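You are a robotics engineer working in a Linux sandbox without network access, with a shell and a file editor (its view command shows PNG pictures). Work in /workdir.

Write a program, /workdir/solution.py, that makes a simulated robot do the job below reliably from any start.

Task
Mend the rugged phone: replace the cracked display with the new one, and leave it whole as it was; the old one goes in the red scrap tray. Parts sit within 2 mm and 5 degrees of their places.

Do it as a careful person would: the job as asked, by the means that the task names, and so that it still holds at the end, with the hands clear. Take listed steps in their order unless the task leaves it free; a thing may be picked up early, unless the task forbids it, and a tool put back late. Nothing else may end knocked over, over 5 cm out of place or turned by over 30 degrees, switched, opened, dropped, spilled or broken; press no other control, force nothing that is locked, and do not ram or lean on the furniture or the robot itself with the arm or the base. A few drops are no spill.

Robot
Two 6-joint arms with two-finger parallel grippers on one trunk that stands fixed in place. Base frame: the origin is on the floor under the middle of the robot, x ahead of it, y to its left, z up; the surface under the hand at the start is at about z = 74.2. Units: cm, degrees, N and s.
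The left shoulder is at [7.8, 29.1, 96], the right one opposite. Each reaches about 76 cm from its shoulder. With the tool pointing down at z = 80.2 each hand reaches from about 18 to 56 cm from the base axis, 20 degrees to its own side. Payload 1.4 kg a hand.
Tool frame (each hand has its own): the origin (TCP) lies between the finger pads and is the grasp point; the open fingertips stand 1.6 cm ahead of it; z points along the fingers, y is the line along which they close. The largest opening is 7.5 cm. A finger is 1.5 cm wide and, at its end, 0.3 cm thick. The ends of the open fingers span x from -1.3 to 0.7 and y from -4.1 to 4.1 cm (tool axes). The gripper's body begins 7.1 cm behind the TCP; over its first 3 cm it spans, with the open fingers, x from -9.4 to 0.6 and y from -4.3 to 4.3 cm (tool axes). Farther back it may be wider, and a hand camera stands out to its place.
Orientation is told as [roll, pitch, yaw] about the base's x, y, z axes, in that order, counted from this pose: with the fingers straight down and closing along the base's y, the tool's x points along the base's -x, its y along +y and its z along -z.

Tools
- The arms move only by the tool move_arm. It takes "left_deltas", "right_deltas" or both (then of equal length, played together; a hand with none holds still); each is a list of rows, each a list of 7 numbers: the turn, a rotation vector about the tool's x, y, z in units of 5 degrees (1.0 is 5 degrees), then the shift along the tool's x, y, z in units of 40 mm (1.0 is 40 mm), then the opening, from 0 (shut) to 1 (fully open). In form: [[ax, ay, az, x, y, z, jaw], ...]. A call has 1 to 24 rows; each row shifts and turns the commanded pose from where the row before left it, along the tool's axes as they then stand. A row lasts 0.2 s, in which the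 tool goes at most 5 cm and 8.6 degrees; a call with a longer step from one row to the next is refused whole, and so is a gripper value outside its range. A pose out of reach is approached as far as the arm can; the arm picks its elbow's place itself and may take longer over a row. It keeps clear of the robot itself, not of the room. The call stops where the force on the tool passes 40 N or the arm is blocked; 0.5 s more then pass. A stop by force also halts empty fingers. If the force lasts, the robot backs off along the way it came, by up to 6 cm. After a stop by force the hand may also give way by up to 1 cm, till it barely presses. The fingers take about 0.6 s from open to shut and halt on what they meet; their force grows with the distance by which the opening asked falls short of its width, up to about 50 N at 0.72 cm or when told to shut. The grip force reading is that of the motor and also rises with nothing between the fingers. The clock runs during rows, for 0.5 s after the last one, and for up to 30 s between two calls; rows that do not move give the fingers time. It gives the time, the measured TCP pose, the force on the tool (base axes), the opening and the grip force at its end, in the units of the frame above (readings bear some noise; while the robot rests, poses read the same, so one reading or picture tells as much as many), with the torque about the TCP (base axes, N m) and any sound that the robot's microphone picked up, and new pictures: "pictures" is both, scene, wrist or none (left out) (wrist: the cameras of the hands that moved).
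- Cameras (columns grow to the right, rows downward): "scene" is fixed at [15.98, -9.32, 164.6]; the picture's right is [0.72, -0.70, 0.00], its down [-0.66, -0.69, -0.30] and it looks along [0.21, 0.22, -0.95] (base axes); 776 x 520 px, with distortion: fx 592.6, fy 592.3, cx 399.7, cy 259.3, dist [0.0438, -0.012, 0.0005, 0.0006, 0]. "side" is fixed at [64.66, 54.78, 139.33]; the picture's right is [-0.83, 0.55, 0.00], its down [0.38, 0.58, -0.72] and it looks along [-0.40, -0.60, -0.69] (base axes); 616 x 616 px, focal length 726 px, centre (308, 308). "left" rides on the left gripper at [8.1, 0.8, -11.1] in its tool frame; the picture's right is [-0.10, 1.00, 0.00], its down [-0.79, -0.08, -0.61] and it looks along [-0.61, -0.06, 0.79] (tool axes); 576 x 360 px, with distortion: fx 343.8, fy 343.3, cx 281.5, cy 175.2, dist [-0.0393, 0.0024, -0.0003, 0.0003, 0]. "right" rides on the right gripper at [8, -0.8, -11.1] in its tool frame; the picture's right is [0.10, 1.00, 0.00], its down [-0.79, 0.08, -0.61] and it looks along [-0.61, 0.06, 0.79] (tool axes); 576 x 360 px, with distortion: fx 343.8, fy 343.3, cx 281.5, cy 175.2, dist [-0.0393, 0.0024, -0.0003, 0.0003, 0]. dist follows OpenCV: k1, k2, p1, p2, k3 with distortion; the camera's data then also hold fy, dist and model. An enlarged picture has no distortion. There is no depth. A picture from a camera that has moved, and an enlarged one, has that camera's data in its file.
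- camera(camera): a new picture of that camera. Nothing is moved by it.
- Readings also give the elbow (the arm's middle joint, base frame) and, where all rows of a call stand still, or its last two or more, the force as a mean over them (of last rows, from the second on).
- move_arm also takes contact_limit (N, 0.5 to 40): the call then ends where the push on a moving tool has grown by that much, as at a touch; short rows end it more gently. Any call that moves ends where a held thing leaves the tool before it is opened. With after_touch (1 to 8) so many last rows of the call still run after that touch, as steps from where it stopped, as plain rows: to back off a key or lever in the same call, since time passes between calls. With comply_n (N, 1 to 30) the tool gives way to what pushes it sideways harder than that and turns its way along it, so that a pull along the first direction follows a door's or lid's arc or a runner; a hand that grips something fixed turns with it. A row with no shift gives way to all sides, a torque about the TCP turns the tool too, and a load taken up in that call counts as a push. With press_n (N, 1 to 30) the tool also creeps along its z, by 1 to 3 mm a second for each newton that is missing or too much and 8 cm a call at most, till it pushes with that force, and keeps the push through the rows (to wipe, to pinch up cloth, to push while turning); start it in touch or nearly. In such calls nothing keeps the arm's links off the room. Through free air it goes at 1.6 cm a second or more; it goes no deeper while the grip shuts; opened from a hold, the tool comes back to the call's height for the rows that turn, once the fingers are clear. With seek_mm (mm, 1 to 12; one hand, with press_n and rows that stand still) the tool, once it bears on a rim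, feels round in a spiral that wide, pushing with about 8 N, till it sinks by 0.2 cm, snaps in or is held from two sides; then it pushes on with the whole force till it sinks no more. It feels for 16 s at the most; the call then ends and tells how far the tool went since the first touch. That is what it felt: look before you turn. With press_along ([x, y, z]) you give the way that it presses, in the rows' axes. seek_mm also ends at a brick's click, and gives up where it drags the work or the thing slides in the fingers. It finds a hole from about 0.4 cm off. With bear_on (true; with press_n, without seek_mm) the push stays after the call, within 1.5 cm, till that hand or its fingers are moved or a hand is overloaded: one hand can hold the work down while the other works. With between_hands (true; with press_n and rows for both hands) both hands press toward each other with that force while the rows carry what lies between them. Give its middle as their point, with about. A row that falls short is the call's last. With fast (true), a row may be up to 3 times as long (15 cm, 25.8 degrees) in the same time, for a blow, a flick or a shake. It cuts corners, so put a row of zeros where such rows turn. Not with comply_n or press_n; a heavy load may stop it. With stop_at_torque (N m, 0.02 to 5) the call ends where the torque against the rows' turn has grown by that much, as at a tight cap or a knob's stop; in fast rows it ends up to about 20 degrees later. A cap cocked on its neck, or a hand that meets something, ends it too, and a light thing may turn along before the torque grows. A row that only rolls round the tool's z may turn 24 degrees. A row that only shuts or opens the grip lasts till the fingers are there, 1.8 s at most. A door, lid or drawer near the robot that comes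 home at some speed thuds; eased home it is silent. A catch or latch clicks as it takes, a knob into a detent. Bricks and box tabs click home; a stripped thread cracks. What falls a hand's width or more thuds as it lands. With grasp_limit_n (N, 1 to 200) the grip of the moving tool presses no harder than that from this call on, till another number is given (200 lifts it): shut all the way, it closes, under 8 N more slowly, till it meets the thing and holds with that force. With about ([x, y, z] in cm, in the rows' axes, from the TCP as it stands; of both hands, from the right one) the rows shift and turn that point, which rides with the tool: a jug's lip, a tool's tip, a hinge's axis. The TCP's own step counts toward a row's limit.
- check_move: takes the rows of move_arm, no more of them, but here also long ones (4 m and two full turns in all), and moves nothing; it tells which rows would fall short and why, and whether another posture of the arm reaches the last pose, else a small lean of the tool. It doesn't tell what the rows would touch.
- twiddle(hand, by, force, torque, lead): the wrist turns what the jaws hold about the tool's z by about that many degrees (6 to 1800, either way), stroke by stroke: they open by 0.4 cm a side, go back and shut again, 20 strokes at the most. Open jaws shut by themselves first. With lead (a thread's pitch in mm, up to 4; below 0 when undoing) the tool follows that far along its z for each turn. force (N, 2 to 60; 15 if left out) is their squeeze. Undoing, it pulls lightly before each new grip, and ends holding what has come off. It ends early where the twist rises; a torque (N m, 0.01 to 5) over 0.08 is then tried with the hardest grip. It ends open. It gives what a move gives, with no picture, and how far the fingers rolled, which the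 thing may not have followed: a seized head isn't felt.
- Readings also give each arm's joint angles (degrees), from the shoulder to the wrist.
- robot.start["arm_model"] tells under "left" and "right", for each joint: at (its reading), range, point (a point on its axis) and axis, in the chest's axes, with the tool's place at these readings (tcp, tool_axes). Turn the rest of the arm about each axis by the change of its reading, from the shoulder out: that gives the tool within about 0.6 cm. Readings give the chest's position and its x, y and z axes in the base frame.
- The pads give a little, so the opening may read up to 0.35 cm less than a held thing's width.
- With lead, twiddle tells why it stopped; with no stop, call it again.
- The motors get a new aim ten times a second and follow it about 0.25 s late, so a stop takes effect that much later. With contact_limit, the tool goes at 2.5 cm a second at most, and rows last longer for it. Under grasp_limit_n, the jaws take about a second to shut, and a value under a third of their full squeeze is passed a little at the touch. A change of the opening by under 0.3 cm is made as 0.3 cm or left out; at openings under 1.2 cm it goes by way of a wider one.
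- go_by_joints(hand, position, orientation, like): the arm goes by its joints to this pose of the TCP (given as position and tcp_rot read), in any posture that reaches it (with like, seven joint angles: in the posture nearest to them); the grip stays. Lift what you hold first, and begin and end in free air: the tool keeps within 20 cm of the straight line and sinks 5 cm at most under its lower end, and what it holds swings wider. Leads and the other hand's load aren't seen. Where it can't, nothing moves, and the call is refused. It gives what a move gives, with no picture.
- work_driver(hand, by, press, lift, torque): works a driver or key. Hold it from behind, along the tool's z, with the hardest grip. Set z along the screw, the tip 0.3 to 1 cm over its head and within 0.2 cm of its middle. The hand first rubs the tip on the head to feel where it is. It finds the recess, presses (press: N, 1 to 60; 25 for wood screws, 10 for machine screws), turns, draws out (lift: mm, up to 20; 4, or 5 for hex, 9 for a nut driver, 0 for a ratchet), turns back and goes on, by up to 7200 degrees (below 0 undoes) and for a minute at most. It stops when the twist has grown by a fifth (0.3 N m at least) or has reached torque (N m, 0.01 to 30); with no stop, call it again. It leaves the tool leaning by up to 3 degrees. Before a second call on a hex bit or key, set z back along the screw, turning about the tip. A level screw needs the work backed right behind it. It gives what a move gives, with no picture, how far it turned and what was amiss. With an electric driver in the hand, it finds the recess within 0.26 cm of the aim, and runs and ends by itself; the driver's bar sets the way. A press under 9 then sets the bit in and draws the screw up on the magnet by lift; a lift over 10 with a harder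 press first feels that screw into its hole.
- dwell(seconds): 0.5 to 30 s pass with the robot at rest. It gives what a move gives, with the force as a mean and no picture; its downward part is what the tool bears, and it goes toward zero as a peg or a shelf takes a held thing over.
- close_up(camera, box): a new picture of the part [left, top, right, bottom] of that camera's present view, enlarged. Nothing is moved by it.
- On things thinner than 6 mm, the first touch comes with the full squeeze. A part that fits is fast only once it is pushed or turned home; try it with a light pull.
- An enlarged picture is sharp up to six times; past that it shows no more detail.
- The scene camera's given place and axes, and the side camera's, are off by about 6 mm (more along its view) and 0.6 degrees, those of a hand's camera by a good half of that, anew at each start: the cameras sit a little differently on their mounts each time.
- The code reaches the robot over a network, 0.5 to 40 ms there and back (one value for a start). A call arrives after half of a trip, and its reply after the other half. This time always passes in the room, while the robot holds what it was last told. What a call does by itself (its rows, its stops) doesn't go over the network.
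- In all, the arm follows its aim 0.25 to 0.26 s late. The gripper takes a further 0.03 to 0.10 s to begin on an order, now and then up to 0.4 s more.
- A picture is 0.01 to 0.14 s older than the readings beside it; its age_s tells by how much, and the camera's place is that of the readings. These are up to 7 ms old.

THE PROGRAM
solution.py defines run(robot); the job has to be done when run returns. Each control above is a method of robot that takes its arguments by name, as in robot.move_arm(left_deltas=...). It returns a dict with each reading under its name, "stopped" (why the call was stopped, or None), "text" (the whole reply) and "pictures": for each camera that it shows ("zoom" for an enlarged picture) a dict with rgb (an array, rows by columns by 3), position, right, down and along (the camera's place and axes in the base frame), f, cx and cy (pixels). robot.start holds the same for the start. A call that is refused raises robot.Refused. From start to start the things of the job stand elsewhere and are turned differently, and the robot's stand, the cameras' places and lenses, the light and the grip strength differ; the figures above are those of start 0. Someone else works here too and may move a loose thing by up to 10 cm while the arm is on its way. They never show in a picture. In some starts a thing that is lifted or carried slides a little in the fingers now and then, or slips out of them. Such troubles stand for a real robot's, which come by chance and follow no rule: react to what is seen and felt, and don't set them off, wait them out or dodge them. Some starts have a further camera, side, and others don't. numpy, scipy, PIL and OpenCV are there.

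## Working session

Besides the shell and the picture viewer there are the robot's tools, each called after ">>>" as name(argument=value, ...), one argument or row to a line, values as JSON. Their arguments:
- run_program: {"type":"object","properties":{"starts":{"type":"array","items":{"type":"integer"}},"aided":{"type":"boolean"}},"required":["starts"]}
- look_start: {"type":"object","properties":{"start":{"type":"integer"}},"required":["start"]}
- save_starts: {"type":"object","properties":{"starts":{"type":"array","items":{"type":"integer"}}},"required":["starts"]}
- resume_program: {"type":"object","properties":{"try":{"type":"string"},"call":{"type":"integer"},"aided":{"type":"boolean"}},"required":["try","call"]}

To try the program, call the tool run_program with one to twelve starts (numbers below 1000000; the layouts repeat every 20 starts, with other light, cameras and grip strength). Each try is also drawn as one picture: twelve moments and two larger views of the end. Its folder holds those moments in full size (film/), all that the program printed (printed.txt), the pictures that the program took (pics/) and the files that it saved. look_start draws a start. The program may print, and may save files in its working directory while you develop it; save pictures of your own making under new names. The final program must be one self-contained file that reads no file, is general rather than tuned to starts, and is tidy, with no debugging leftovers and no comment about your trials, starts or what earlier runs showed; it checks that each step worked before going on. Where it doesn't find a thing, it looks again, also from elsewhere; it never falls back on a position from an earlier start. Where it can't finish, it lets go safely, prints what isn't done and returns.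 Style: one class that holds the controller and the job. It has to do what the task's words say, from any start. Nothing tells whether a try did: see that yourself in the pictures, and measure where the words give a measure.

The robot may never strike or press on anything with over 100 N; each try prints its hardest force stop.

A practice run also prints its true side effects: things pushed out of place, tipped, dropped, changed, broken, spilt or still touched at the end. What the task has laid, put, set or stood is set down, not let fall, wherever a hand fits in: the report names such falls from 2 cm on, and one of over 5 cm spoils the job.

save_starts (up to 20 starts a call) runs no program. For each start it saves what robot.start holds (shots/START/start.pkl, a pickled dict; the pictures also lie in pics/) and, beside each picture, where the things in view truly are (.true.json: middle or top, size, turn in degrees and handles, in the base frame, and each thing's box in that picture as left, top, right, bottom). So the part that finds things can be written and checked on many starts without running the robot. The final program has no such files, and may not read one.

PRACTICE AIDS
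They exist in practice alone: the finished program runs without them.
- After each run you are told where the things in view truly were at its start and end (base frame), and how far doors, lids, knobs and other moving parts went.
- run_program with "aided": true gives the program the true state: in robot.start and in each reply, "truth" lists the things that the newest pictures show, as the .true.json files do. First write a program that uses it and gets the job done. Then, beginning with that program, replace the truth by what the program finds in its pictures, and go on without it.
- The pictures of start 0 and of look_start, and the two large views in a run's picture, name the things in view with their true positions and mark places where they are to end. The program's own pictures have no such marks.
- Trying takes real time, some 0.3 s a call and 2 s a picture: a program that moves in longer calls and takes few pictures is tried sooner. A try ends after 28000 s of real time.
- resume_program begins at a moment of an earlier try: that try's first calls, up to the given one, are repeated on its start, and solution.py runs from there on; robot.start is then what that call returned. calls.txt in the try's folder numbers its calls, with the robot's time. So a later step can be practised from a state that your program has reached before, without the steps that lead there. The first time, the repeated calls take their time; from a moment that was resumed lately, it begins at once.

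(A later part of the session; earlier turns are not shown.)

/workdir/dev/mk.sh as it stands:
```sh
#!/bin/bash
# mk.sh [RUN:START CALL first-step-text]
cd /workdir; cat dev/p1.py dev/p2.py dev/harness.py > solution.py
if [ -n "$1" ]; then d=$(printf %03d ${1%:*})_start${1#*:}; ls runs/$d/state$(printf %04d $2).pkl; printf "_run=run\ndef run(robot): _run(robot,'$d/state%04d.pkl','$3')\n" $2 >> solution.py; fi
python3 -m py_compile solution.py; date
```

```bash
cd /workdir; cat dev/p2.py | sed -n 830,1245p
```

```text
    # ------------------------------------------------------------ snap fits

    def rehearse(self, way):
        """Learn the right hand's bias on its way in, before the left hand hides the phone from it."""
        self.grip('right', 0)
        self.way_out = way[:1]
        for T, step, search in zip(way, (3, 1.5), (6, 1.2)):
            self.glide('right', T, step=step)
            self.see_phone('right', LONG_VIEW, search)
        self.stop_holding()

    def hold_down(self, way):
        """Press the phone into its fixture with the tips of the shut right hand."""
        back, over, touch = way
        self.way_out = [back]
        self.glide('right', back, step=3)
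        self.set_aim('right', self.aim['right'])
        self.glide('right', over, step=1.5)
        self.settle('right', over, [.25, .25, .4, 2, 2, 2], 4)
        self.way_out = [self.tool('right'), back]
        self.glide('right', rise(-1.) @ touch, step=.5)
        q = self.joints('right')
        aims = [pushing(self.arm['right'], q, force * downward(touch)) for force in np.linspace(2, self.strength(q), 8)]
        while aims and not self.can_go(right=aims):
            aims.pop()
        if self.part in self.snapped:
            self.command('right', aims)

    def stop_holding(self):
        """Draw the right hand back; after a trouble by a way farther from the left arm."""
        if self.way_out:
            aside = pose([0, -min(self.attempt, 3), 0])
            self.relax('right')
            self.glide('right', *[aside @ T for T in self.way_out], step=1.2)
            self.way_out = []
            self.glide('right', HOME['right'], step=3)
            self.set_aim('right', self.aim['right'])

    def pull_off(self, name):
        """Pull a snap fit off the phone, which the other hand holds down."""
        for hand in HOME:
            self.go_home(hand)
        grasp, way = self.plan_pull(name)
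        self.rehearse(way)
        self.grasp('left', name, grasp)
        self.hold_down(way)
        start = self.tool('left')
        for height in (.7, 1.2, 1.8, 2.5, 3.5):
            if name in self.snapped and self.tool('left')[2, 3] < start[2, 3] + .6:
                self.glide('left', rise(height) @ start, step=.25)
        if name in self.snapped and not (self.tool('left')[2, 3] > start[2, 3] + .6 and self.phone_lies_flat()):
            self.glide('left', rise(-.2) @ start, step=.25)
            raise RuntimeError(f'the {name} did not come off')
        if name == 'bezel':     # it springs up and pivots in the fingers; the phone levels it again
            self.glide('left', rise(.4) @ start, step=.3)
        self.stop_holding()
        self.glide('left', rise(2) @ start, step=.4)
        self.snapped.discard(name)
        self.see_fit(name, 1)

    def phone_lies_flat(self):
        view = self.see_phone('left', LONG_VIEW, .6)
        return self.match(view, ['body'] + self.on('body'), dict(body=STILL), least=.75)

    def press(self, name, most):
        """Push down harder and harder until the part snaps in."""
        q = self.joints('left')
        for force in range(8, most + 1, 4):
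            if name not in self.snapped:
                self.command('left', [pushing(self.arm['left'], q, [0, 0, -force])] * 2)
        self.relax('left')

    def press_home(self, name):
        """Press on a snap fit that lies on its seat, with a fingertip on either side of its middle."""
        def over(height):
            return rise(height) @ self.seat(name) @ touch

        part = PARTS[name]
        grasp, _ = self.best_grasp('left', name, self.seat(name) @ pose([-part['along'], 0, 0]))
        touch = pose([-part['along'], 0, part['size'][2] - part['tips']]) @ grasp
        self.grip('left', 5.)
        self.travel('left', over(1.8))
        self.see_phone('left', LONG_VIEW, 1.2)
        self.glide('left', over(.7), step=.5)
        self.settle('left', stepped(over(.1), self.slant('left') * .5), [.2, .07, .2, 1, 1, 1])
        self.lower('left', over(-.1)[2, 3])
        self.press(name, 32)
        self.lift('left', 2)

    # ------------------------------------------------------------ fitting

    def measure_hold(self, name):
        """See how the part sits in the left hand, over the bare place that it came from."""
        above = rise(1.3) @ self.spot[name] @ inv(self.things[name]['pose'])
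        if np.linalg.norm(gap(above, self.tool('left'))[:3]) > 2:
            self.travel('left', above)
        self.put(name, 'left', self.where(name))
        self.felt = False
        view = self.picture('left', PARTS[name]['view'])
        slid = .05 if 'bumper' in name else .2      # the fingers hide what would tell a bumper's distance
        if not (self.match(view, [name], {name: [slid, .05, slid, .3, .3, .3]}, .4, .65)
                or self.match(view, [name], {name: [.5, .1, .5, 1, 8, 1]}, 1.2, .6 - .04 * self.attempt)):
            raise RuntimeError(f'the {name} does not show clearly in the hand')

    def see_fit(self, name, search=0):
        """See the phone, and whether the part that is held over it has slid or even pivoted in the fingers."""
        view = self.see_phone('left', PARTS[name]['view'], search)
        self.things[name]['shape'] = PARTS[name]['looks'][PARTS[name].get('aloft', 0)]
        kept, depth = self.match(view, [name], {name: STILL}, least=0), .02 if 'perch' in PARTS[name] else .4
        if any(self.match(view, [name], {name: [.4, .05, depth, .5, pivot, .5]}, .8, max(.75, kept + .2))
               for pivot, poor in ((.5, .75), (5, .55)) if kept < poor):
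            self.felt = False

    def feel(self, name):
        """A picture tells little of how far off the held part is: rest it beside its seat, on the pegs or on a rail."""
        aside, height = PARTS[name]['perch']
        self.lower('left', self.align(name, (0, aside), FINE * [2, 1.5, 2, 2, 2, 2]) + height - .6)
        self.see_fit(name)
        eye, part = self.tool('left') @ inv(self.in_camera['left']), self.where(name)
        line = (part @ mark_of(name) - eye)[:3, 3]
        self.things[name]['pose'] = inv(self.tool('left')) @ pose(line * (height - self.off_seat(name)[2]) / line[2]) @ part
        self.felt = True

    def align(self, name, shift, tolerance=FINE):
        """Bring the held part to where lowering it by the shoulder will take it into its seat, shifted
        so. Gives the tool's height for the seated part."""
        def over(height):
            entering = rise(entry) @ self.seat(name) @ pose([*shift, 0]) @ inv(self.things[name]['pose'])
            return stepped(entering, self.slant('left') * (height - entry))

        entry = PARTS[name]['entry']
        self.glide('left', over(entry + .55), step=.5)
        for _ in range(5):
            self.settle('left', over(entry + .45), tolerance)
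            self.see_fit(name)
            if self.within('left', over(entry + .45), 1.4 * tolerance):
                break
        return over(0)[2, 3]

    def fit(self, name):
        """Bring the held part into its seat; where it rides on something, try a little aside."""
        part = PARTS[name]
        above = rise(part['entry'] + 1.2) @ self.seat(name) @ inv(self.things[name]['pose'])
        if not self.bend('left', above):
            raise RuntimeError(f'the {name} is askew in the fingers')
        self.travel('left', above)
        self.see_fit(name, 1.5)
        if 'bumper' in name:
            tries = (self.hook_on(name, *ways) for ways in ((.35, .25), (.35, .45), (.55, .65), (.7, .1), (.2, .85)))
        else:
            steps = np.array([(0, 0), (0, 0), (1, 0), (-1, 0), (0, -1), (0, 1), (2, 0), (-2, 0)])
            tries = (self.set_in(name, shift) for shift in steps * min(.07, .7 * part['play'][0]) + [part['lead'], 0])
        if not any(tries):
            self.misfits += 1
            raise RuntimeError(f'the {name} does not go into its seat')

    def set_in(self, name, shift):
        """Lower a part until it or the fingers rest, and see whether it is in its seat."""
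        if 'perch' in PARTS[name] and not self.felt:
            self.feel(name)
        self.lower('left', self.align(name, shift) - (.5 if name in BRACKETS else .3))
        self.see_fit(name)
        self.felt &= -.15 < self.off_seat(name)[2] < .48
        room = self.finger_room(name, self.seat(name) @ inv(self.things[name]['pose']))
        held_up = np.clip(-room, 0, .1) if 'display' in name else 0
        return self.sits(name, held_up) and (self.felt or 'perch' not in PARTS[name])

    def hook_on(self, name, beyond, draw):
        """Lower a bumper so far beyond its seat, draw it so far back against the phone's end and press it on.
        If it stays high it rides on the bezel, where a push would tip the phone."""
        end = np.sign(PARTS[name]['seat'][0, 3])
        self.grip('left', width_of(name) - 1.1, 50)
        self.lower('left', self.align(name, (beyond * end, 0)) + .5)
        for height in (min(self.off_seat(name)[2] - .05, .35), -.1):
            self.glide('left', self.seat(name) @ pose([-draw * end, 0, height]) @ inv(self.things[name]['pose']), step=.2)
        if self.off_seat(name)[2] < .45:
            self.press(name, 28)
        return name in self.snapped

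    def sits(self, name, held_up=0):
        x, y, z, _, _, yaw = self.off_seat(name)
        return ([abs(x), abs(y), z - held_up, abs(yaw)] < np.multiply(PARTS[name]['play'], 1 + self.misfits / 5)).all()

    def hover(self, name, along=None):
        """Bring the left hand to where it has a good view of a part's seat."""
        self.travel('left', rise(2.2) @ self.seat(name) @ self.best_grasp('left', name, self.seat(name), along=along)[0])

    def seen_seated(self, name, search=.8):
        """See whether a part sits; the display at both ends, as it looks much the same with one of them lifted."""
        self.expect('left', name, search)
        if 'display' in name and self.sits(name):
            self.hover(name, 5)
            self.expect('left', name, search)
        return self.sits(name) and (name not in BRACKETS or self.pegs_show(name))

    def pegs_show(self, name):
        """A bracket that leans on the pegs has much the same outline as one that sits, but dark holes."""
        view, patch = self.picture('left', CLOSE_VIEW), underside([corners(span(.1), span(.1), [.39])], .04)
        points = apply(placed(self.scene(view), name), patch + np.array([[[0, y, 0]] for y in (0, 1.59, -1.59)]))
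        top, *holes = read_at(view['rgb'], pixels(view, points)).min(-1).mean(1)
        return min(holes) > .26 * top

    def check_seat(self, name):
        if not self.seen_seated(name):
            self.misfits += 1
            raise RuntimeError(f'the {name} does not sit in its seat')

    def still_sits(self, name):
        if name not in self.on('body'):
            return False
        self.grip('left', PARTS[name]['opening'])
        self.hover(name)
        return self.seen_seated(name, 1.5)

    # ------------------------------------------------------------ the job's steps

    def find_phone(self):
        self.put('fixture', 'bench', flat(42, 8, BENCH, 0))
        self.put('body', 'fixture', self.where('fixture'))
        for name in list(PARTS)[:-1]:
            self.put(name, 'body', self.seat(name))
        self.seek('left', 'fixture')

    def find_others(self):
        phone = self.where('fixture')
        self.put('worktop', 'bench', phone)
        self.put('tray', 'bench', phone @ pose([0, -20, 0]))
        self.seek('right', 'tray')
        self.put('new display', 'bench', phone @ pose([0, 15, 0]))
        self.seek('left', 'new display', 1.1)
        self.spot['new display'] = self.where('new display')
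        self.put('rest', 'bench', rise(-1.1) @ self.where('new display'))

    def get_bearings(self, hand):
        display = self.where('cracked display')
        self.travel(hand, rise(6) @ display @ self.best_grasp(hand, 'cracked display', display)[0])
        self.see_phone(hand, LONG_VIEW, 5)

    def get_ready(self, hand):
        self.calibrate(hand)
        if hand == 'left':
            self.get_bearings(hand)
        else:
            self.go_home(hand)

    def turn_to(self, name):
        """Begin work on a part. If it has strayed, find it; it may have fallen just about into its seat."""
        self.part = name
        if not self.on('right'):
            self.go_home('right')
        if name in self.astray and self.things[name]['on'] == 'bench':
            self.seek('left' if self.where(name)[1, 3] > 0 else 'right', name, 1)
            if (np.abs(self.off_seat(name)) < [.5, .5, .6, 5, 5, 4]).all():
                self.put(name, 'body', self.where(name))
                self.astray.discard(name)

    def parking(self, name):
        """Where a part that is to go back on had best wait, and a test of whether it can be fetched from a place."""
        least = min(48, self.best_grasp('left', name, self.seat(name))[1] - 2)
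        near = apply(self.where('fixture'), [PARTS[name]['seat'][0, 3] / 2, 11, 0])[:2]
        return near, lambda T: self.best_grasp('left', name, T, pose([-2, 0, 0]) @ T, self.seat(name))[1] > least

    def keep_room(self):
        grasp, _ = self.plan_pull('bezel')
        near, suits = self.parking('bezel')
        room = self.find_room('left', 'bezel', near, lambda T: suits(T) and self.bend('left', T @ grasp) > 45)
        self.put('reserve', 'bench', room)

    def remove(self, name):
        """Take a part off the phone, or from wherever it has strayed, and lay it on the mat."""
        self.turn_to(name)
        if name in SNAP_FITS and not self.attempt:      # a stray pop is no proof that it is loose
            self.snapped.add(name)
        if name in self.snapped:
            self.pull_off(name)
        elif self.things[name]['on'] == 'bench' and name not in self.astray:
            return
        self.set_aside(name)

    def set_aside(self, name):
        self.take('left', name, self.where(name))
        if name == 'bezel':
            self.things.pop('reserve', None)
        self.park('left', name, *self.parking(name))

    def scrap(self, name):
        """Lay the old display in the tray; if no hand reaches both, pass it on by way of the mat."""
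        def in_tray():
            return self.where('tray') @ rise(.4)

        def merit(hand, *places):
            return self.best_grasp(hand, name, *places)[1]

        self.turn_to(name)
        for _ in range(3):
            outline = np.abs(apply(inv(in_tray()) @ self.where(name), box_of(name)[0]))
            if self.things[name]['on'] == 'bench' and (outline < [7.9, 5.4, 1.2]).all():
                return self.go_home('right')
            hand, other = sorted(HOME, reverse=True, key=lambda hand: (
                name in self.on(hand), merit(hand, self.where(name), in_tray()), merit(hand, self.where(name))))
            self.go_home(other)
            if hand == 'right' and self.bias[hand] is NO_BIAS and self.things[name]['on'] == 'body':
                self.get_bearings(hand)
            self.take(hand, name, in_tray() if merit(hand, self.where(name), in_tray()) else self.where(name))
            held = inv(self.things[name]['pose'])
            if self.bend(hand, rise(4) @ in_tray() @ held):
                self.travel(hand, rise(3.2) @ in_tray() @ held)
                self.expect(hand, 'tray', 2.5)
                self.lay(hand, name, in_tray())
            else:
                self.park(hand, name, (32, 0), lambda T: merit(other, T, in_tray()))
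        raise RuntimeError('the tray is out of reach')

    def mount(self, name):
        """Put a part on the phone. After a trouble with the bezel, see to the brackets under it first."""
        self.turn_to(name)
        recheck = name == 'bezel' and self.attempt and name not in self.snapped
        if recheck and name in self.on('body') or name in self.astray or name in self.on('left'):
            self.set_aside(name)
        for bracket in BRACKETS if recheck else ():
            if not self.still_sits(bracket):
                self.mount(bracket)
                self.part = name
        self.refasten(name)
        if name not in SNAP_FITS and self.still_sits(name):
            return
        if name in BRACKETS and name in self.on('body'):      # it may lean; the mat levels it
            self.set_aside(name)
        if name not in self.snapped:
            self.take('left', name, self.seat(name))
            self.measure_hold(name)
            self.fit(name)
            self.relax('left')
            self.put(name, 'body', self.seat(name))
            self.grip('left', PARTS[name]['opening'])
            self.lift('left', 2)
        if name in SNAP_FITS and name not in self.snapped:
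            self.check_seat(name)
            self.press_home(name)
        if name in self.snapped:
            self.put(name, 'body', self.seat(name))
        elif name in SNAP_FITS:
            raise RuntimeError(f'the {name} did not snap in')
        self.check_seat(name)
        self.refasten(name)

    def refasten(self, name):
        """Press home again what sprang loose while this part was being fitted."""
        for self.part in SNAP_FITS[:SNAP_FITS.index(name)] if name in SNAP_FITS else ():
            if self.part not in self.snapped:
                self.press_home(self.part)
                self.snapped.add(self.part)
        self.part = name

    def recover(self):
        """After a trouble: note what was lost from the fingers, and get the hands into free air."""
        for hand in HOME:
            for name in self.on(hand):
                if name in self.snapped:
                    self.put(name, 'body', self.seat(name))
                    self.grip(hand, PARTS[name]['opening'])
                elif not self.holds(hand, name):
                    self.lose(name)
        self.stop_holding()
        for hand in HOME:
            self.relax(hand)
            low = BENCH + 9 - self.tool(hand)[2, 3]
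            if low > 0 and not self.on(hand):
                self.lift(hand, low)

    def persist(self, step, *arguments):
        """Do a step, trying again after troubles; says whether it got done."""
        self.misfits = 0
        for self.attempt in range(9):
            try:
                if self.attempt:
                    self.recover()
                step(*arguments)
                return True
            except (RuntimeError, self.robot.Refused) as trouble:
                print(f'Trouble: {trouble}.')
        return False

    def withdraw(self):
        """Lay down whatever is held, if need be where it came from, and clear the hands away."""
        self.recover()
        for hand in HOME:
            for name in self.on(hand):
                if name in self.spot or self.attempt > 1:
                    self.lay(hand, name, self.spot.get(name, self.seat(name)))
                else:
                    self.park(hand, name, self.where(name)[:2, 3], lambda T: True)
            self.go_home(hand)

    def steps(self):
        steps = [('find the phone', self.find_phone), ('find the tray and the new display', self.find_others)]
        steps += [(f'set up the {hand} camera', self.get_ready, hand) for hand in ('right', 'left')]
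        steps += [('find room for the bezel', self.keep_room)]
        steps += [(f'take off the {name}', self.remove, name) for name in list(PARTS)[:-2]]
        steps += [('lay the cracked display in the tray', self.scrap, 'cracked display')]
        return steps + [(f'fit the {name}', self.mount, name) for name in list(PARTS)[::-1] if name != 'cracked display']

    def mend(self):
        steps = self.steps()
        while steps and self.persist(*steps[0][1:]):
            steps.pop(0)
        self.persist(self.withdraw)
        print('Not done: ' + ', '.join(step[0] for step in steps) + '.' if steps else 'The phone is mended.')


def run(robot):
    Mender(robot).mend()
```

```bash
cd /workdir; dev/mk.sh; python3 -m py_compile solution.py && echo ok; tail -3 solution.py; cp dev/p1.py dev/p1_074.py; cp dev/p2.py dev/p2_074.py
```

```text
ok
    except RuntimeError as e: note('OFFMAT lay',e); m.astray.discard(name)
    m.put(name,'bench',flat(x,T[1,3]-8,BENCH,0)); m.spot[name]=m.where(name); note('OFFMAT',name,xyh(T))
Mender.park=park
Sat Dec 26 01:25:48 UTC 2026
```

```bash
cd /workdir; tail -30 dev/harness.py; cat dev/mk.sh
```

```text
    if DROP['on'] and a and a[0] in PARTS and (not DROP['only'] or any(k in a[0] for k in DROP['only'])):
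        rng=np.random.default_rng([DROP['seed'],int(abs(m.where('tray')[0,3])*1000),list(PARTS).index(a[0]),len(m.on('body')),a[0] in m.on('body')]); DROP['at']=rng.uniform(-1,21 if 'crack' in a[0] else 10)
    else: DROP['at']=None
    r=_persist(m,step,*a); print(n,*a,'ok' if r else 'FAILED',m.attempt or '',end='; '); return r
Mender.persist=persist; STOP=None
def begin(robot,state=None,n0=0):
    if state: n0=int(state[-8:-4])
    p=Proxy(robot,n0); m=Mender(p); PROXY[:]=[p,m]
    if state:
        m.__dict__.update(pickle.load(open('/workdir/runs/'+state,'rb')))
        for k,t in m.things.items(): t['shape']=THINGS[k]['looks'][THINGS[k].get('seated',0) if t['on']=='body' else 0]
    return m
def finish(m): pickle.dump(dict(calls=m.robot.log,tracks=TRACKS),open('log.pkl','wb'))
def run(robot,state=None,first=None):
    m=begin(robot,state)
    if first:
        steps=m.steps(); i=[k for k,s in enumerate(steps) if first in s[0]][0]; m.steps=lambda:steps[i:]
    try: m.mend()
    except SystemExit: pass
    finally: finish(m); print('calls',m.robot.n,'t',m.reply['time_s'])
wrap('inspect',lambda m,r,n,t:f'{n} {r:.2f} {xyh(m.where(n))}')
OFF={}
_park=Mender.park
def park(m,hand,name,near,suits):
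    if name not in OFF: return _park(m,hand,name,near,suits)
    x,dy,yaw=OFF.pop(name); T=flat(x,m.where('fixture')[1,3]+dy,BENCH-.1,yaw)
    try: m.lay(hand,name,T)
    except RuntimeError as e: note('OFFMAT lay',e); m.astray.discard(name)
    m.put(name,'bench',flat(x,T[1,3]-8,BENCH,0)); m.spot[name]=m.where(name); note('OFFMAT',name,xyh(T))
Mender.park=park
#!/bin/bash
# mk.sh [RUN:START CALL first-step-text]
cd /workdir; cat dev/p1.py dev/p2.py dev/harness.py > solution.py
if [ -n "$1" ]; then d=$(printf %03d ${1%:*})_start${1#*:}; ls runs/$d/state$(printf %04d $2).pkl; printf "_run=run\ndef run(robot): _run(robot,'$d/state%04d.pkl','$3')\n" $2 >> solution.py; fi
python3 -m py_compile solution.py; date
```

>>> run_program(
  starts=[147,159,160,161,162,163,164,165,166,167,169,178],
)

```text
start 147: the program ran to its end; ended at 686 s after 587 calls; force stops 0; side effects: none; picture: runs/075_start147/film.png
truly, at the start (base frame, cm): rugged phone body middle [48.0, 4.5, 76.3], turned -90.0 degrees; new display middle [45.5, 20.0, 75.5], turned -59.0 degrees; phone bezel middle [48.0, 4.5, 77.0], turned -90.0 degrees; orange bumper middle [54.6, 4.5, 77.1], turned -90.0 degrees; grey bumper middle [41.4, 4.5, 77.1], turned -90.0 degrees; cracked display middle [48.0, 4.5, 76.8], turned -90.0 degrees; scrap top [48.0, -18.0, 74.6], turned -90.0 degrees; screen rest middle [45.5, 20.0, 74.7], turned -62.0 degrees; red scrap tray middle [48.0, -18.0, 75.4], turned -90.0 degrees; purple cloth middle [46.8, -43.2, 75.5], its own corners [[50.0, -36.5, 74.2], [43.7, -41.9, 74.1], [41.2, -53.6, 74.1], [57.6, -42.1, 74.1]], 25% lying open; leaflet middle [72.8, 1.8, 87.5], turned -104.0 degrees
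truly, at the end (base frame, cm): rugged phone body middle [48.0, 4.5, 76.3], turned -90.0 degrees; new display middle [48.0, 4.5, 76.8], turned -90.0 degrees; display bracket middle [54.0, 4.6, 76.9], turned -90.0 degrees; phone bezel middle [48.0, 4.5, 77.0], turned -90.0 degrees; orange bumper middle [54.7, 4.5, 77.1], turned -89.0 degrees; grey bumper middle [41.4, 4.5, 77.1], turned -90.0 degrees; cracked display middle [47.8, -18.2, 74.8], turned -91.0 degrees; scrap top [48.1, -18.0, 74.6], turned -90.0 degrees; purple cloth middle [46.8, -43.2, 75.5], its own corners [[50.0, -36.5, 74.2], [43.7, -41.9, 74.1], [41.2, -53.6, 74.1], [57.6, -42.1, 74.1]], 25% lying open; red scrap tray middle [48.1, -18.0, 75.4], turned -90.0 degrees; screen rest middle [45.5, 20.0, 74.7], turned -62.0 degrees
0 ok ; 6 ok ; 10 right ok ; 16 left ok ; 23 ok ; 29 grey bumper ok ; 83 orange bumper ok ; 133 bezel ok ; 194 near bracket ok ; 222 far bracket ok ; 246 cracked display ok ; 286 new display ok ; 334 far bracket ok ; 375 near bracket ok ; 430 bezel ok ; 481 orange bumper ok ; 546 grey bumper ok ; 582 ok ; The phone is mended.
calls 587 t 685.5

start 159: the program ran to its end; ended at 682 s after 607 calls; force stops 0; side effects: none; picture: runs/075_start159/film.png
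truly, at the start (base frame, cm): rugged phone body middle [43.0, -0.5, 76.3], turned -90.0 degrees; new display middle [44.5, 12.2, 75.5], turned -101.0 degrees; phone bezel middle [43.0, -0.5, 77.0], turned -90.0 degrees; orange bumper middle [49.6, -0.5, 77.1], turned -90.0 degrees; grey bumper middle [36.4, -0.5, 77.1], turned -90.0 degrees; cracked display middle [43.0, -0.5, 76.8], turned -90.0 degrees; scrap top [43.0, -23.0, 74.6], turned -90.0 degrees; screen rest middle [44.5, 12.2, 74.7], turned -104.0 degrees; red scrap tray middle [43.0, -23.0, 75.4], turned -90.0 degrees; leaflet middle [64.8, -8.1, 87.5], turned -94.0 degrees; purple cloth middle [41.8, -48.2, 75.5], its own corners [[45.0, -41.5, 74.2], [38.7, -46.9, 74.1], [36.2, -58.6, 74.1], [52.6, -47.1, 74.1]], 25% lying open
truly, at the end (base frame, cm): rugged phone body middle [43.0, -0.5, 76.3], turned -90.0 degrees; new display middle [43.0, -0.5, 76.8], turned -90.0 degrees; display bracket middle [49.0, -0.5, 76.9], turned -91.0 degrees; display bracket middle [37.0, -0.5, 76.9], turned -90.0 degrees; phone bezel middle [43.0, -0.5, 77.0], turned -90.0 degrees; orange bumper middle [49.7, -0.5, 77.1], turned -89.0 degrees; grey bumper middle [36.4, -0.5, 77.1], turned -90.0 degrees; cracked display middle [43.1, -23.1, 74.8], turned -90.0 degrees; scrap top [43.0, -23.0, 74.6], turned -90.0 degrees; purple cloth middle [41.8, -48.2, 75.5], its own corners [[45.0, -41.5, 74.2], [38.7, -46.9, 74.1], [36.2, -58.6, 74.1], [52.6, -47.1, 74.1]], 25% lying open; red scrap tray middle [43.0, -23.0, 75.4], turned -90.0 degrees; screen rest middle [44.5, 12.2, 74.7], turned -104.0 degrees
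0 ok ; 6 ok ; 10 right ok ; 16 left ok ; 23 ok ; 29 grey bumper ok ; 81 orange bumper ok ; Trouble: a pose was out of reach of the right arm.
144 bezel ok 1; 207 near bracket ok ; 234 far bracket ok ; 291 cracked display ok ; 329 new display ok ; 378 far bracket ok ; 438 near bracket ok ; 473 bezel ok ; 515 orange bumper ok ; 559 grey bumper ok ; 602 ok ; The phone is mended.
calls 607 t 682.4

start 160: the program ran to its end; ended at 669 s after 568 calls; force stops 0; side effects: none; picture: runs/075_start160/film.png
truly, at the start (base frame, cm): rugged phone body middle [38.0, 9.5, 76.3], turned -90.0 degrees; new display middle [38.8, 24.8, 75.5], turned -80.0 degrees; phone bezel middle [38.0, 9.5, 77.0], turned -90.0 degrees; orange bumper middle [44.6, 9.5, 77.1], turned -90.0 degrees; grey bumper middle [31.3, 9.5, 77.1], turned -90.0 degrees; cracked display middle [38.0, 9.5, 76.8], turned -90.0 degrees; scrap top [38.0, -13.0, 74.6], turned -90.0 degrees; red scrap tray middle [38.0, -13.0, 75.4], turned -90.0 degrees; screen rest middle [38.8, 24.8, 74.7], turned -83.0 degrees; purple cloth middle [36.8, -38.2, 75.5], its own corners [[40.0, -31.5, 74.2], [33.8, -36.9, 74.1], [31.2, -48.6, 74.1], [47.6, -37.1, 74.1]], 25% lying open; leaflet middle [64.9, 5.1, 87.5], turned -99.0 degrees
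truly, at the end (base frame, cm): rugged phone body middle [38.0, 9.5, 76.3], turned -90.0 degrees; new display middle [38.0, 9.5, 76.8], turned -90.0 degrees; display bracket middle [44.0, 9.5, 76.9], turned -90.0 degrees; display bracket middle [32.0, 9.5, 76.9], turned -90.0 degrees; phone bezel middle [38.0, 9.5, 77.0], turned -90.0 degrees; orange bumper middle [44.7, 9.5, 77.1], turned -90.0 degrees; grey bumper middle [31.4, 9.6, 77.1], turned -91.0 degrees; cracked display middle [38.5, -13.0, 74.8], turned -89.0 degrees; scrap top [38.0, -13.0, 74.6], turned -90.0 degrees; purple cloth middle [36.8, -38.2, 75.5], its own corners [[40.0, -31.5, 74.2], [33.8, -36.9, 74.1], [31.2, -48.6, 74.1], [47.6, -37.1, 74.1]], 25% lying open; screen rest middle [38.8, 24.8, 74.7], turned -83.0 degrees; red scrap tray middle [38.0, -13.0, 75.4], turned -90.0 degrees
0 ok ; 6 ok ; 10 right ok ; 16 left ok ; 23 ok ; 33 grey bumper ok ; 85 orange bumper ok ; Trouble: stopped in row 7 (left hand): the held thing left the tool; the commanded pose is now the measured one.
136 bezel ok 1; 235 near bracket ok ; 262 far bracket ok ; 294 cracked display ok ; 331 new display ok ; 373 far bracket ok ; 409 near bracket ok ; 444 bezel ok ; 487 orange bumper ok ; 526 grey bumper ok ; 563 ok ; The phone is mended.
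calls 568 t 668.7

start 161: the program ran to its end; ended at 659 s after 602 calls; force stops 0; side effects: none; picture: runs/075_start161/film.png
truly, at the start (base frame, cm): rugged phone body middle [43.0, -0.5, 76.3], turned -90.0 degrees; new display middle [34.1, 13.3, 75.5], turned -62.0 degrees; phone bezel middle [43.0, -0.5, 77.0], turned -90.0 degrees; orange bumper middle [49.6, -0.5, 77.1], turned -90.0 degrees; grey bumper middle [36.4, -0.5, 77.1], turned -90.0 degrees; cracked display middle [43.0, -0.5, 76.8], turned -90.0 degrees; scrap top [43.0, -23.0, 74.6], turned -90.0 degrees; red scrap tray middle [43.0, -23.0, 75.4], turned -90.0 degrees; purple cloth middle [41.8, -48.2, 75.5], its own corners [[45.0, -41.5, 74.2], [38.7, -46.9, 74.1], [36.2, -58.6, 74.1], [52.6, -47.1, 74.1]], 25% lying open
truly, at the end (base frame, cm): rugged phone body middle [43.0, -0.5, 76.3], turned -90.0 degrees; new display middle [43.0, -0.5, 76.8], turned -90.0 degrees; display bracket middle [49.0, -0.5, 76.9], turned -89.0 degrees; phone bezel middle [43.0, -0.5, 77.0], turned -90.0 degrees; orange bumper middle [49.7, -0.5, 77.1], turned -89.0 degrees; grey bumper middle [36.4, -0.5, 77.1], turned -90.0 degrees; cracked display middle [43.3, -23.1, 74.8], turned -91.0 degrees; scrap top [43.0, -23.0, 74.6], turned -90.0 degrees; purple cloth middle [41.8, -48.2, 75.5], its own corners [[45.0, -41.5, 74.2], [38.7, -46.9, 74.1], [36.2, -58.6, 74.1], [52.6, -47.1, 74.1]], 25% lying open; red scrap tray middle [43.0, -23.0, 75.4], turned -90.0 degrees; screen rest middle [34.1, 13.3, 74.7], turned -65.0 degrees
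0 ok ; 6 ok ; 10 right ok ; 16 left ok ; 23 ok ; 29 grey bumper ok ; 82 orange bumper ok ; 130 bezel ok ; 184 near bracket ok ; 215 far bracket ok ; 242 cracked display ok ; 282 new display ok ; 321 far bracket ok ; 374 near bracket ok ; 422 bezel ok ; 475 orange bumper ok ; 551 grey bumper ok ; 597 ok ; The phone is mended.
calls 602 t 659.5

start 162: the program ran to its end; ended at 664 s after 601 calls; force stops 0; side effects: none; picture: runs/075_start162/film.png
truly, at the start (base frame, cm): rugged phone body middle [43.0, -0.5, 76.3], turned -90.0 degrees; new display middle [41.8, 19.1, 75.5], turned -70.0 degrees; phone bezel middle [43.0, -0.5, 77.0], turned -90.0 degrees; orange bumper middle [49.6, -0.5, 77.1], turned -90.0 degrees; grey bumper middle [36.4, -0.5, 77.1], turned -90.0 degrees; cracked display middle [43.0, -0.5, 76.8], turned -90.0 degrees; scrap top [43.0, -23.0, 74.6], turned -90.0 degrees; red scrap tray middle [43.0, -23.0, 75.4], turned -90.0 degrees; screen rest middle [41.8, 19.1, 74.7], turned -73.0 degrees; purple cloth middle [41.8, -48.2, 75.5], its own corners [[45.0, -41.5, 74.2], [38.7, -46.9, 74.1], [36.2, -58.6, 74.1], [52.6, -47.1, 74.1]], 25% lying open
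truly, at the end (base frame, cm): rugged phone body middle [43.0, -0.5, 76.3], turned -90.0 degrees; new display middle [43.0, -0.6, 76.8], turned -90.0 degrees; display bracket middle [49.1, -0.6, 76.9], turned -90.0 degrees; display bracket middle [37.1, -0.6, 76.9], turned -90.0 degrees; phone bezel middle [43.0, -0.5, 77.0], turned -90.0 degrees; orange bumper middle [49.7, -0.5, 77.1], turned -89.0 degrees; grey bumper middle [36.4, -0.5, 77.1], turned -89.0 degrees; cracked display middle [43.7, -23.0, 74.8], turned -90.0 degrees; scrap top [43.0, -23.0, 74.6], turned -90.0 degrees; purple cloth middle [41.8, -48.2, 75.5], its own corners [[45.0, -41.5, 74.2], [38.7, -46.9, 74.1], [36.2, -58.6, 74.1], [52.6, -47.1, 74.1]], 25% lying open; red scrap tray middle [43.0, -23.0, 75.4], turned -90.0 degrees; screen rest middle [41.8, 19.0, 74.7], turned -73.0 degrees
0 ok ; 6 ok ; 10 right ok ; 16 left ok ; 23 ok ; 29 grey bumper ok ; 82 orange bumper ok ; 133 bezel ok ; 191 near bracket ok ; 218 far bracket ok ; 247 cracked display ok ; 283 new display ok ; 328 far bracket ok ; 393 near bracket ok ; 424 bezel ok ; 506 orange bumper ok ; 553 grey bumper ok ; 596 ok ; The phone is mended.
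calls 601 t 664.2

start 163: the program ran to its end; ended at 656 s after 538 calls; force stops 0; side effects: none; picture: runs/075_start163/film.png
truly, at the start (base frame, cm): rugged phone body middle [38.0, 9.5, 76.3], turned -90.0 degrees; new display middle [29.5, 27.3, 75.5], turned -50.0 degrees; phone bezel middle [38.0, 9.5, 77.0], turned -90.0 degrees; orange bumper middle [44.6, 9.5, 77.1], turned -90.0 degrees; grey bumper middle [31.3, 9.5, 77.1], turned -90.0 degrees; cracked display middle [38.0, 9.5, 76.8], turned -90.0 degrees; scrap top [38.0, -13.0, 74.6], turned -90.0 degrees; screen rest middle [29.5, 27.3, 74.7], turned -53.0 degrees; leaflet middle [60.0, 18.1, 87.5], turned -88.0 degrees; red scrap tray middle [38.0, -13.0, 75.4], turned -90.0 degrees; purple cloth middle [36.8, -38.2, 75.5], its own corners [[40.0, -31.5, 74.2], [33.8, -36.9, 74.1], [31.2, -48.6, 74.1], [47.6, -37.1, 74.1]], 25% lying open
truly, at the end (base frame, cm): rugged phone body middle [38.0, 9.5, 76.3], turned -90.0 degrees; new display middle [38.0, 9.6, 76.8], turned -90.0 degrees; display bracket middle [44.0, 9.5, 76.9], turned -90.0 degrees; display bracket middle [32.0, 9.6, 76.9], turned -90.0 degrees; phone bezel middle [38.0, 9.5, 77.0], turned -90.0 degrees; orange bumper middle [44.6, 9.5, 77.1], turned -90.0 degrees; grey bumper middle [31.3, 9.5, 77.1], turned -90.0 degrees; cracked display middle [37.7, -13.3, 74.8], turned -90.0 degrees; scrap top [38.0, -13.0, 74.6], turned -90.0 degrees; purple cloth middle [36.8, -38.2, 75.5], its own corners [[40.0, -31.5, 74.2], [33.8, -36.9, 74.1], [31.2, -48.6, 74.1], [47.6, -37.1, 74.1]], 25% lying open; screen rest middle [29.5, 27.3, 74.7], turned -53.0 degrees; red scrap tray middle [38.0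, -13.0, 75.4], turned -90.0 degrees; leaflet middle [60.0, 18.1, 87.5], turned -88.0 degrees
0 ok ; 6 ok ; 10 right ok ; 16 left ok ; 23 ok ; 33 grey bumper ok ; 89 orange bumper ok ; 144 bezel ok ; 210 near bracket ok ; 235 far bracket ok ; 262 cracked display ok ; 299 new display ok ; 337 far bracket ok ; 377 near bracket ok ; 415 bezel ok ; 458 orange bumper ok ; 495 grey bumper ok ; 533 ok ; The phone is mended.
calls 538 t 655.7

start 164: the program ran to its end; ended at 670 s after 539 calls; force stops 0; side effects: none; picture: runs/075_start164/film.png
truly, at the start (base frame, cm): rugged phone body middle [38.0, 9.5, 76.3], turned -90.0 degrees; new display middle [48.0, 22.3, 75.5], turned -112.0 degrees; phone bezel middle [38.0, 9.5, 77.0], turned -90.0 degrees; orange bumper middle [44.6, 9.5, 77.1], turned -90.0 degrees; grey bumper middle [31.3, 9.5, 77.1], turned -90.0 degrees; cracked display middle [38.0, 9.5, 76.8], turned -90.0 degrees; scrap top [38.0, -13.0, 74.6], turned -90.0 degrees; red scrap tray middle [38.0, -13.0, 75.4], turned -90.0 degrees; screen rest middle [48.0, 22.3, 74.7], turned -115.0 degrees; purple cloth middle [36.8, -38.2, 75.5], its own corners [[40.0, -31.5, 74.2], [33.8, -36.9, 74.1], [31.2, -48.6, 74.1], [47.6, -37.1, 74.1]], 25% lying open; leaflet middle [67.4, 7.6, 87.5], turned -87.0 degrees
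truly, at the end (base frame, cm): rugged phone body middle [38.0, 9.5, 76.3], turned -90.0 degrees; new display middle [38.0, 9.5, 76.8], turned -90.0 degrees; display bracket middle [44.0, 9.6, 76.9], turned -90.0 degrees; display bracket middle [32.0, 9.5, 76.9], turned -90.0 degrees; phone bezel middle [38.0, 9.5, 77.0], turned -90.0 degrees; orange bumper middle [44.7, 9.5, 77.1], turned -90.0 degrees; grey bumper middle [31.4, 9.5, 77.1], turned -90.0 degrees; cracked display middle [37.9, -13.1, 74.8], turned -90.0 degrees; scrap top [38.0, -13.0, 74.6], turned -90.0 degrees; purple cloth middle [36.8, -38.2, 75.5], its own corners [[40.0, -31.5, 74.2], [33.8, -36.9, 74.1], [31.2, -48.6, 74.1], [47.6, -37.1, 74.1]], 25% lying open; red scrap tray middle [38.0, -13.0, 75.4], turned -90.0 degrees; screen rest middle [48.0, 22.3, 74.7], turned -115.0 degrees
0 ok ; 6 ok ; 10 right ok ; 16 left ok ; 23 ok ; 33 grey bumper ok ; 84 orange bumper ok ; 136 bezel ok ; 197 near bracket ok ; 220 far bracket ok ; 255 cracked display ok ; 288 new display ok ; 334 far bracket ok ; 370 near bracket ok ; 410 bezel ok ; 457 orange bumper ok ; 498 grey bumper ok ; 534 ok ; The phone is mended.
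calls 539 t 669.9

start 165: the program ran to its end; ended at 641 s after 509 calls; force stops 0; side effects: none; picture: runs/075_start165/film.png
truly, at the start (base frame, cm): rugged phone body middle [38.0, 9.5, 76.3], turned -90.0 degrees; new display middle [41.6, 26.4, 75.5], turned -97.0 degrees; phone bezel middle [38.0, 9.5, 77.0], turned -90.0 degrees; orange bumper middle [44.6, 9.5, 77.1], turned -90.0 degrees; grey bumper middle [31.4, 9.5, 77.1], turned -90.0 degrees; cracked display middle [38.0, 9.5, 76.8], turned -90.0 degrees; scrap top [38.0, -13.0, 74.6], turned -90.0 degrees; screen rest middle [41.6, 26.4, 74.7], turned -100.0 degrees; red scrap tray middle [38.0, -13.0, 75.4], turned -90.0 degrees; leaflet middle [61.2, 7.4, 87.5], turned -85.0 degrees; purple cloth middle [36.8, -38.2, 75.5], its own corners [[40.0, -31.5, 74.2], [33.7, -36.9, 74.1], [31.2, -48.6, 74.1], [47.6, -37.1, 74.1]], 25% lying open
truly, at the end (base frame, cm): rugged phone body middle [38.0, 9.5, 76.3], turned -90.0 degrees; new display middle [38.0, 9.5, 76.8], turned -90.0 degrees; display bracket middle [44.0, 9.5, 76.9], turned -90.0 degrees; phone bezel middle [38.0, 9.5, 77.0], turned -90.0 degrees; orange bumper middle [44.7, 9.5, 77.1], turned -90.0 degrees; grey bumper middle [31.4, 9.5, 77.1], turned -91.0 degrees; cracked display middle [38.8, -13.1, 74.8], turned -90.0 degrees; scrap top [38.0, -13.0, 74.6], turned -90.0 degrees; purple cloth middle [36.8, -38.2, 75.5], its own corners [[40.0, -31.5, 74.2], [33.7, -36.9, 74.1], [31.2, -48.6, 74.1], [47.6, -37.1, 74.1]], 25% lying open; screen rest middle [41.7, 26.3, 74.7], turned -100.0 degrees; red scrap tray middle [38.0, -13.0, 75.4], turned -90.0 degrees
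0 ok ; 6 ok ; 10 right ok ; 16 left ok ; 23 ok ; 33 grey bumper ok ; 88 orange bumper ok ; 138 bezel ok ; 194 near bracket ok ; 222 far bracket ok ; 253 cracked display ok ; 288 new display ok ; 325 far bracket ok ; 359 near bracket ok ; 392 bezel ok ; 437 orange bumper ok ; 470 grey bumper ok ; 504 ok ; The phone is mended.
calls 509 t 640.7

start 166: the program ran to its end; ended at 692 s after 578 calls; force stops 0; side effects: none; picture: runs/075_start166/film.png
truly, at the start (base frame, cm): rugged phone body middle [38.0, 9.5, 76.3], turned -90.0 degrees; new display middle [26.9, 19.9, 75.5], turned -70.0 degrees; phone bezel middle [38.0, 9.5, 77.0], turned -90.0 degrees; orange bumper middle [44.6, 9.5, 77.1], turned -90.0 degrees; grey bumper middle [31.3, 9.5, 77.1], turned -90.0 degrees; cracked display middle [38.0, 9.5, 76.8], turned -90.0 degrees; scrap top [38.0, -13.0, 74.6], turned -90.0 degrees; red scrap tray middle [38.0, -13.0, 75.4], turned -90.0 degrees; screen rest middle [26.9, 19.9, 74.7], turned -73.0 degrees; leaflet middle [63.8, 4.9, 87.5], turned -89.0 degrees; purple cloth middle [36.8, -38.2, 75.5], its own corners [[40.0, -31.5, 74.2], [33.8, -36.9, 74.1], [31.2, -48.6, 74.1], [47.6, -37.1, 74.1]], 25% lying open
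truly, at the end (base frame, cm): rugged phone body middle [38.0, 9.5, 76.3], turned -90.0 degrees; new display middle [38.0, 9.5, 76.8], turned -90.0 degrees; display bracket middle [43.9, 9.5, 76.9], turned -90.0 degrees; phone bezel middle [38.0, 9.5, 77.0], turned -90.0 degrees; orange bumper middle [44.6, 9.5, 77.1], turned -90.0 degrees; grey bumper middle [31.3, 9.5, 77.1], turned -90.0 degrees; cracked display middle [37.9, -13.1, 74.8], turned -90.0 degrees; scrap top [38.0, -13.0, 74.6], turned -90.0 degrees; purple cloth middle [36.8, -38.2, 75.5], its own corners [[40.0, -31.5, 74.2], [33.8, -36.9, 74.1], [31.2, -48.6, 74.1], [47.6, -37.1, 74.1]], 25% lying open; screen rest middle [26.9, 19.9, 74.7], turned -73.0 degrees; red scrap tray middle [38.0, -13.0, 75.4], turned -90.0 degrees
0 ok ; 6 ok ; 10 right ok ; 16 left ok ; 23 ok ; 33 grey bumper ok ; 88 orange bumper ok ; 140 bezel ok ; 199 near bracket ok ; 225 far bracket ok ; 252 cracked display ok ; 286 new display ok ; Trouble: the far bracket was not where it had been.
329 far bracket ok 1; 408 near bracket ok ; 449 bezel ok ; 491 orange bumper ok ; 535 grey bumper ok ; 573 ok ; The phone is mended.
calls 578 t 692.4

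start 167: the program ran to its end; ended at 651 s after 557 calls; force stops 0; side effects: none; picture: runs/075_start167/film.png
truly, at the start (base frame, cm): rugged phone body middle [48.0, 4.5, 76.3], turned -90.0 degrees; new display middle [45.5, 20.0, 75.5], turned -59.0 degrees; phone bezel middle [48.0, 4.5, 77.0], turned -90.0 degrees; orange bumper middle [54.6, 4.5, 77.1], turned -90.0 degrees; grey bumper middle [41.4, 4.5, 77.1], turned -90.0 degrees; cracked display middle [48.0, 4.5, 76.8], turned -90.0 degrees; scrap top [48.0, -18.0, 74.6], turned -90.0 degrees; red scrap tray middle [48.0, -18.0, 75.4], turned -90.0 degrees; purple cloth middle [46.8, -43.2, 75.5], its own corners [[50.0, -36.5, 74.2], [43.7, -41.9, 74.1], [41.2, -53.6, 74.1], [57.6, -42.1, 74.1]], 25% lying open; leaflet middle [72.8, 1.8, 87.5], turned -104.0 degrees
truly, at the end (base frame, cm): rugged phone body middle [48.0, 4.5, 76.3], turned -90.0 degrees; new display middle [48.0, 4.5, 76.8], turned -90.0 degrees; display bracket middle [54.0, 4.5, 76.9], turned -90.0 degrees; phone bezel middle [48.0, 4.5, 77.0], turned -90.0 degrees; orange bumper middle [54.7, 4.5, 77.1], turned -89.0 degrees; grey bumper middle [41.4, 4.5, 77.1], turned -90.0 degrees; cracked display middle [47.6, -18.1, 74.8], turned -90.0 degrees; scrap top [48.0, -18.0, 74.6], turned -90.0 degrees; purple cloth middle [46.8, -43.2, 75.5], its own corners [[50.0, -36.5, 74.2], [43.7, -41.9, 74.1], [41.2, -53.6, 74.1], [57.6, -42.1, 74.1]], 25% lying open; red scrap tray middle [48.0, -18.0, 75.4], turned -90.0 degrees; screen rest middle [45.5, 20.0, 74.7], turned -62.0 degrees
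0 ok ; 6 ok ; 10 right ok ; 16 left ok ; 23 ok ; 29 grey bumper ok ; 83 orange bumper ok ; 144 bezel ok ; 198 near bracket ok ; 227 far bracket ok ; 250 cracked display ok ; 286 new display ok ; 340 far bracket ok ; 379 near bracket ok ; 415 bezel ok ; 464 orange bumper ok ; 509 grey bumper ok ; 552 ok ; The phone is mended.
calls 557 t 651.4

start 169: the program ran to its end; ended at 874 s after 762 calls; force stops 0; side effects: none; picture: runs/075_start169/film.png
truly, at the start (base frame, cm): rugged phone body middle [38.0, 14.5, 76.3], turned -90.0 degrees; new display middle [35.7, 26.8, 75.5], turned -117.0 degrees; phone bezel middle [38.0, 14.5, 77.0], turned -90.0 degrees; orange bumper middle [44.6, 14.5, 77.1], turned -90.0 degrees; grey bumper middle [31.4, 14.5, 77.1], turned -90.0 degrees; cracked display middle [38.0, 14.5, 76.8], turned -90.0 degrees; scrap top [38.0, -8.0, 74.6], turned -90.0 degrees; screen rest middle [35.7, 26.8, 74.7], turned -120.0 degrees; red scrap tray middle [38.0, -8.0, 75.4], turned -90.0 degrees; leaflet middle [59.9, 18.2, 87.5], turned -87.0 degrees; purple cloth middle [36.8, -33.2, 75.5], its own corners [[40.0, -26.5, 74.2], [33.7, -31.9, 74.1], [31.2, -43.6, 74.1], [47.6, -32.1, 74.1]], 25% lying open
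truly, at the end (base frame, cm): rugged phone body middle [38.0, 14.5, 76.3], turned -90.0 degrees; new display middle [38.0, 14.6, 76.8], turned -90.0 degrees; display bracket middle [43.9, 14.6, 76.9], turned -90.0 degrees; phone bezel middle [38.0, 14.5, 77.0], turned -90.0 degrees; orange bumper middle [44.6, 14.5, 77.1], turned -90.0 degrees; grey bumper middle [31.3, 14.5, 77.1], turned -91.0 degrees; cracked display middle [38.6, -7.7, 74.8], turned -90.0 degrees; scrap top [38.0, -8.0, 74.6], turned -90.0 degrees; purple cloth middle [36.8, -33.2, 75.5], its own corners [[40.0, -26.5, 74.2], [33.7, -31.9, 74.1], [31.2, -43.6, 74.1], [47.6, -32.1, 74.1]], 25% lying open; screen rest middle [35.8, 26.8, 74.7], turned -120.0 degrees; red scrap tray middle [38.0, -8.0, 75.4], turned -90.0 degrees; leaflet middle [59.9, 18.2, 87.5], turned -87.0 degrees
0 ok ; 6 ok ; 10 right ok ; 17 left ok ; 24 ok ; 34 grey bumper ok ; 88 orange bumper ok ; 141 bezel ok ; 203 near bracket ok ; 229 far bracket ok ; 257 cracked display ok ; 287 new display ok ; 343 far bracket ok ; 391 near bracket ok ; Trouble: the bezel did not snap in.
Trouble: the bezel did not snap in.
428 bezel ok 2; 663 orange bumper ok ; 705 grey bumper ok ; 757 ok ; The phone is mended.
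calls 762 t 873.8

start 178: the program ran to its end; ended at 735 s after 647 calls; force stops 0; side effects: none; picture: runs/075_start178/film.png
truly, at the start (base frame, cm): rugged phone body middle [38.0, 4.5, 76.3], turned -90.0 degrees; new display middle [27.8, 15.9, 75.5], turned -53.0 degrees; phone bezel middle [38.0, 4.5, 77.0], turned -90.0 degrees; orange bumper middle [44.6, 4.5, 77.1], turned -90.0 degrees; grey bumper middle [31.4, 4.5, 77.1], turned -90.0 degrees; cracked display middle [38.0, 4.5, 76.8], turned -90.0 degrees; scrap top [38.0, -18.0, 74.6], turned -90.0 degrees; red scrap tray middle [38.0, -18.0, 75.4], turned -90.0 degrees; screen rest middle [27.8, 15.9, 74.7], turned -56.0 degrees; purple cloth middle [36.8, -43.2, 75.5], its own corners [[40.0, -36.5, 74.2], [33.7, -41.9, 74.1], [31.2, -53.6, 74.1], [47.6, -42.1, 74.1]], 25% lying open; leaflet middle [59.9, 3.2, 87.5], turned -88.0 degrees
truly, at the end (base frame, cm): rugged phone body middle [38.0, 4.5, 76.3], turned -90.0 degrees; new display middle [38.0, 4.5, 76.8], turned -90.0 degrees; display bracket middle [44.0, 4.5, 76.9], turned -90.0 degrees; phone bezel middle [38.0, 4.5, 77.0], turned -90.0 degrees; orange bumper middle [44.6, 4.5, 77.1], turned -89.0 degrees; grey bumper middle [31.3, 4.5, 77.1], turned -90.0 degrees; cracked display middle [38.1, -18.1, 74.8], turned -90.0 degrees; scrap top [38.0, -18.0, 74.6], turned -90.0 degrees; purple cloth middle [36.8, -43.2, 75.5], its own corners [[40.0, -36.5, 74.2], [33.7, -41.9, 74.1], [31.2, -53.6, 74.1], [47.6, -42.1, 74.1]], 25% lying open; red scrap tray middle [38.0, -18.0, 75.4], turned -90.0 degrees; screen rest middle [27.8, 15.9, 74.7], turned -56.0 degrees
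0 ok ; 6 ok ; 10 right ok ; 16 left ok ; 23 ok ; 29 grey bumper ok ; 91 orange bumper ok ; 137 bezel ok ; 189 near bracket ok ; 215 far bracket ok ; 257 cracked display ok ; 291 new display ok ; 329 far bracket ok ; 377 near bracket ok ; Trouble: the bezel did not snap in.
418 bezel ok 1; 559 orange bumper ok ; 607 grey bumper ok ; 642 ok ; The phone is mended.
calls 647 t 734.7
```

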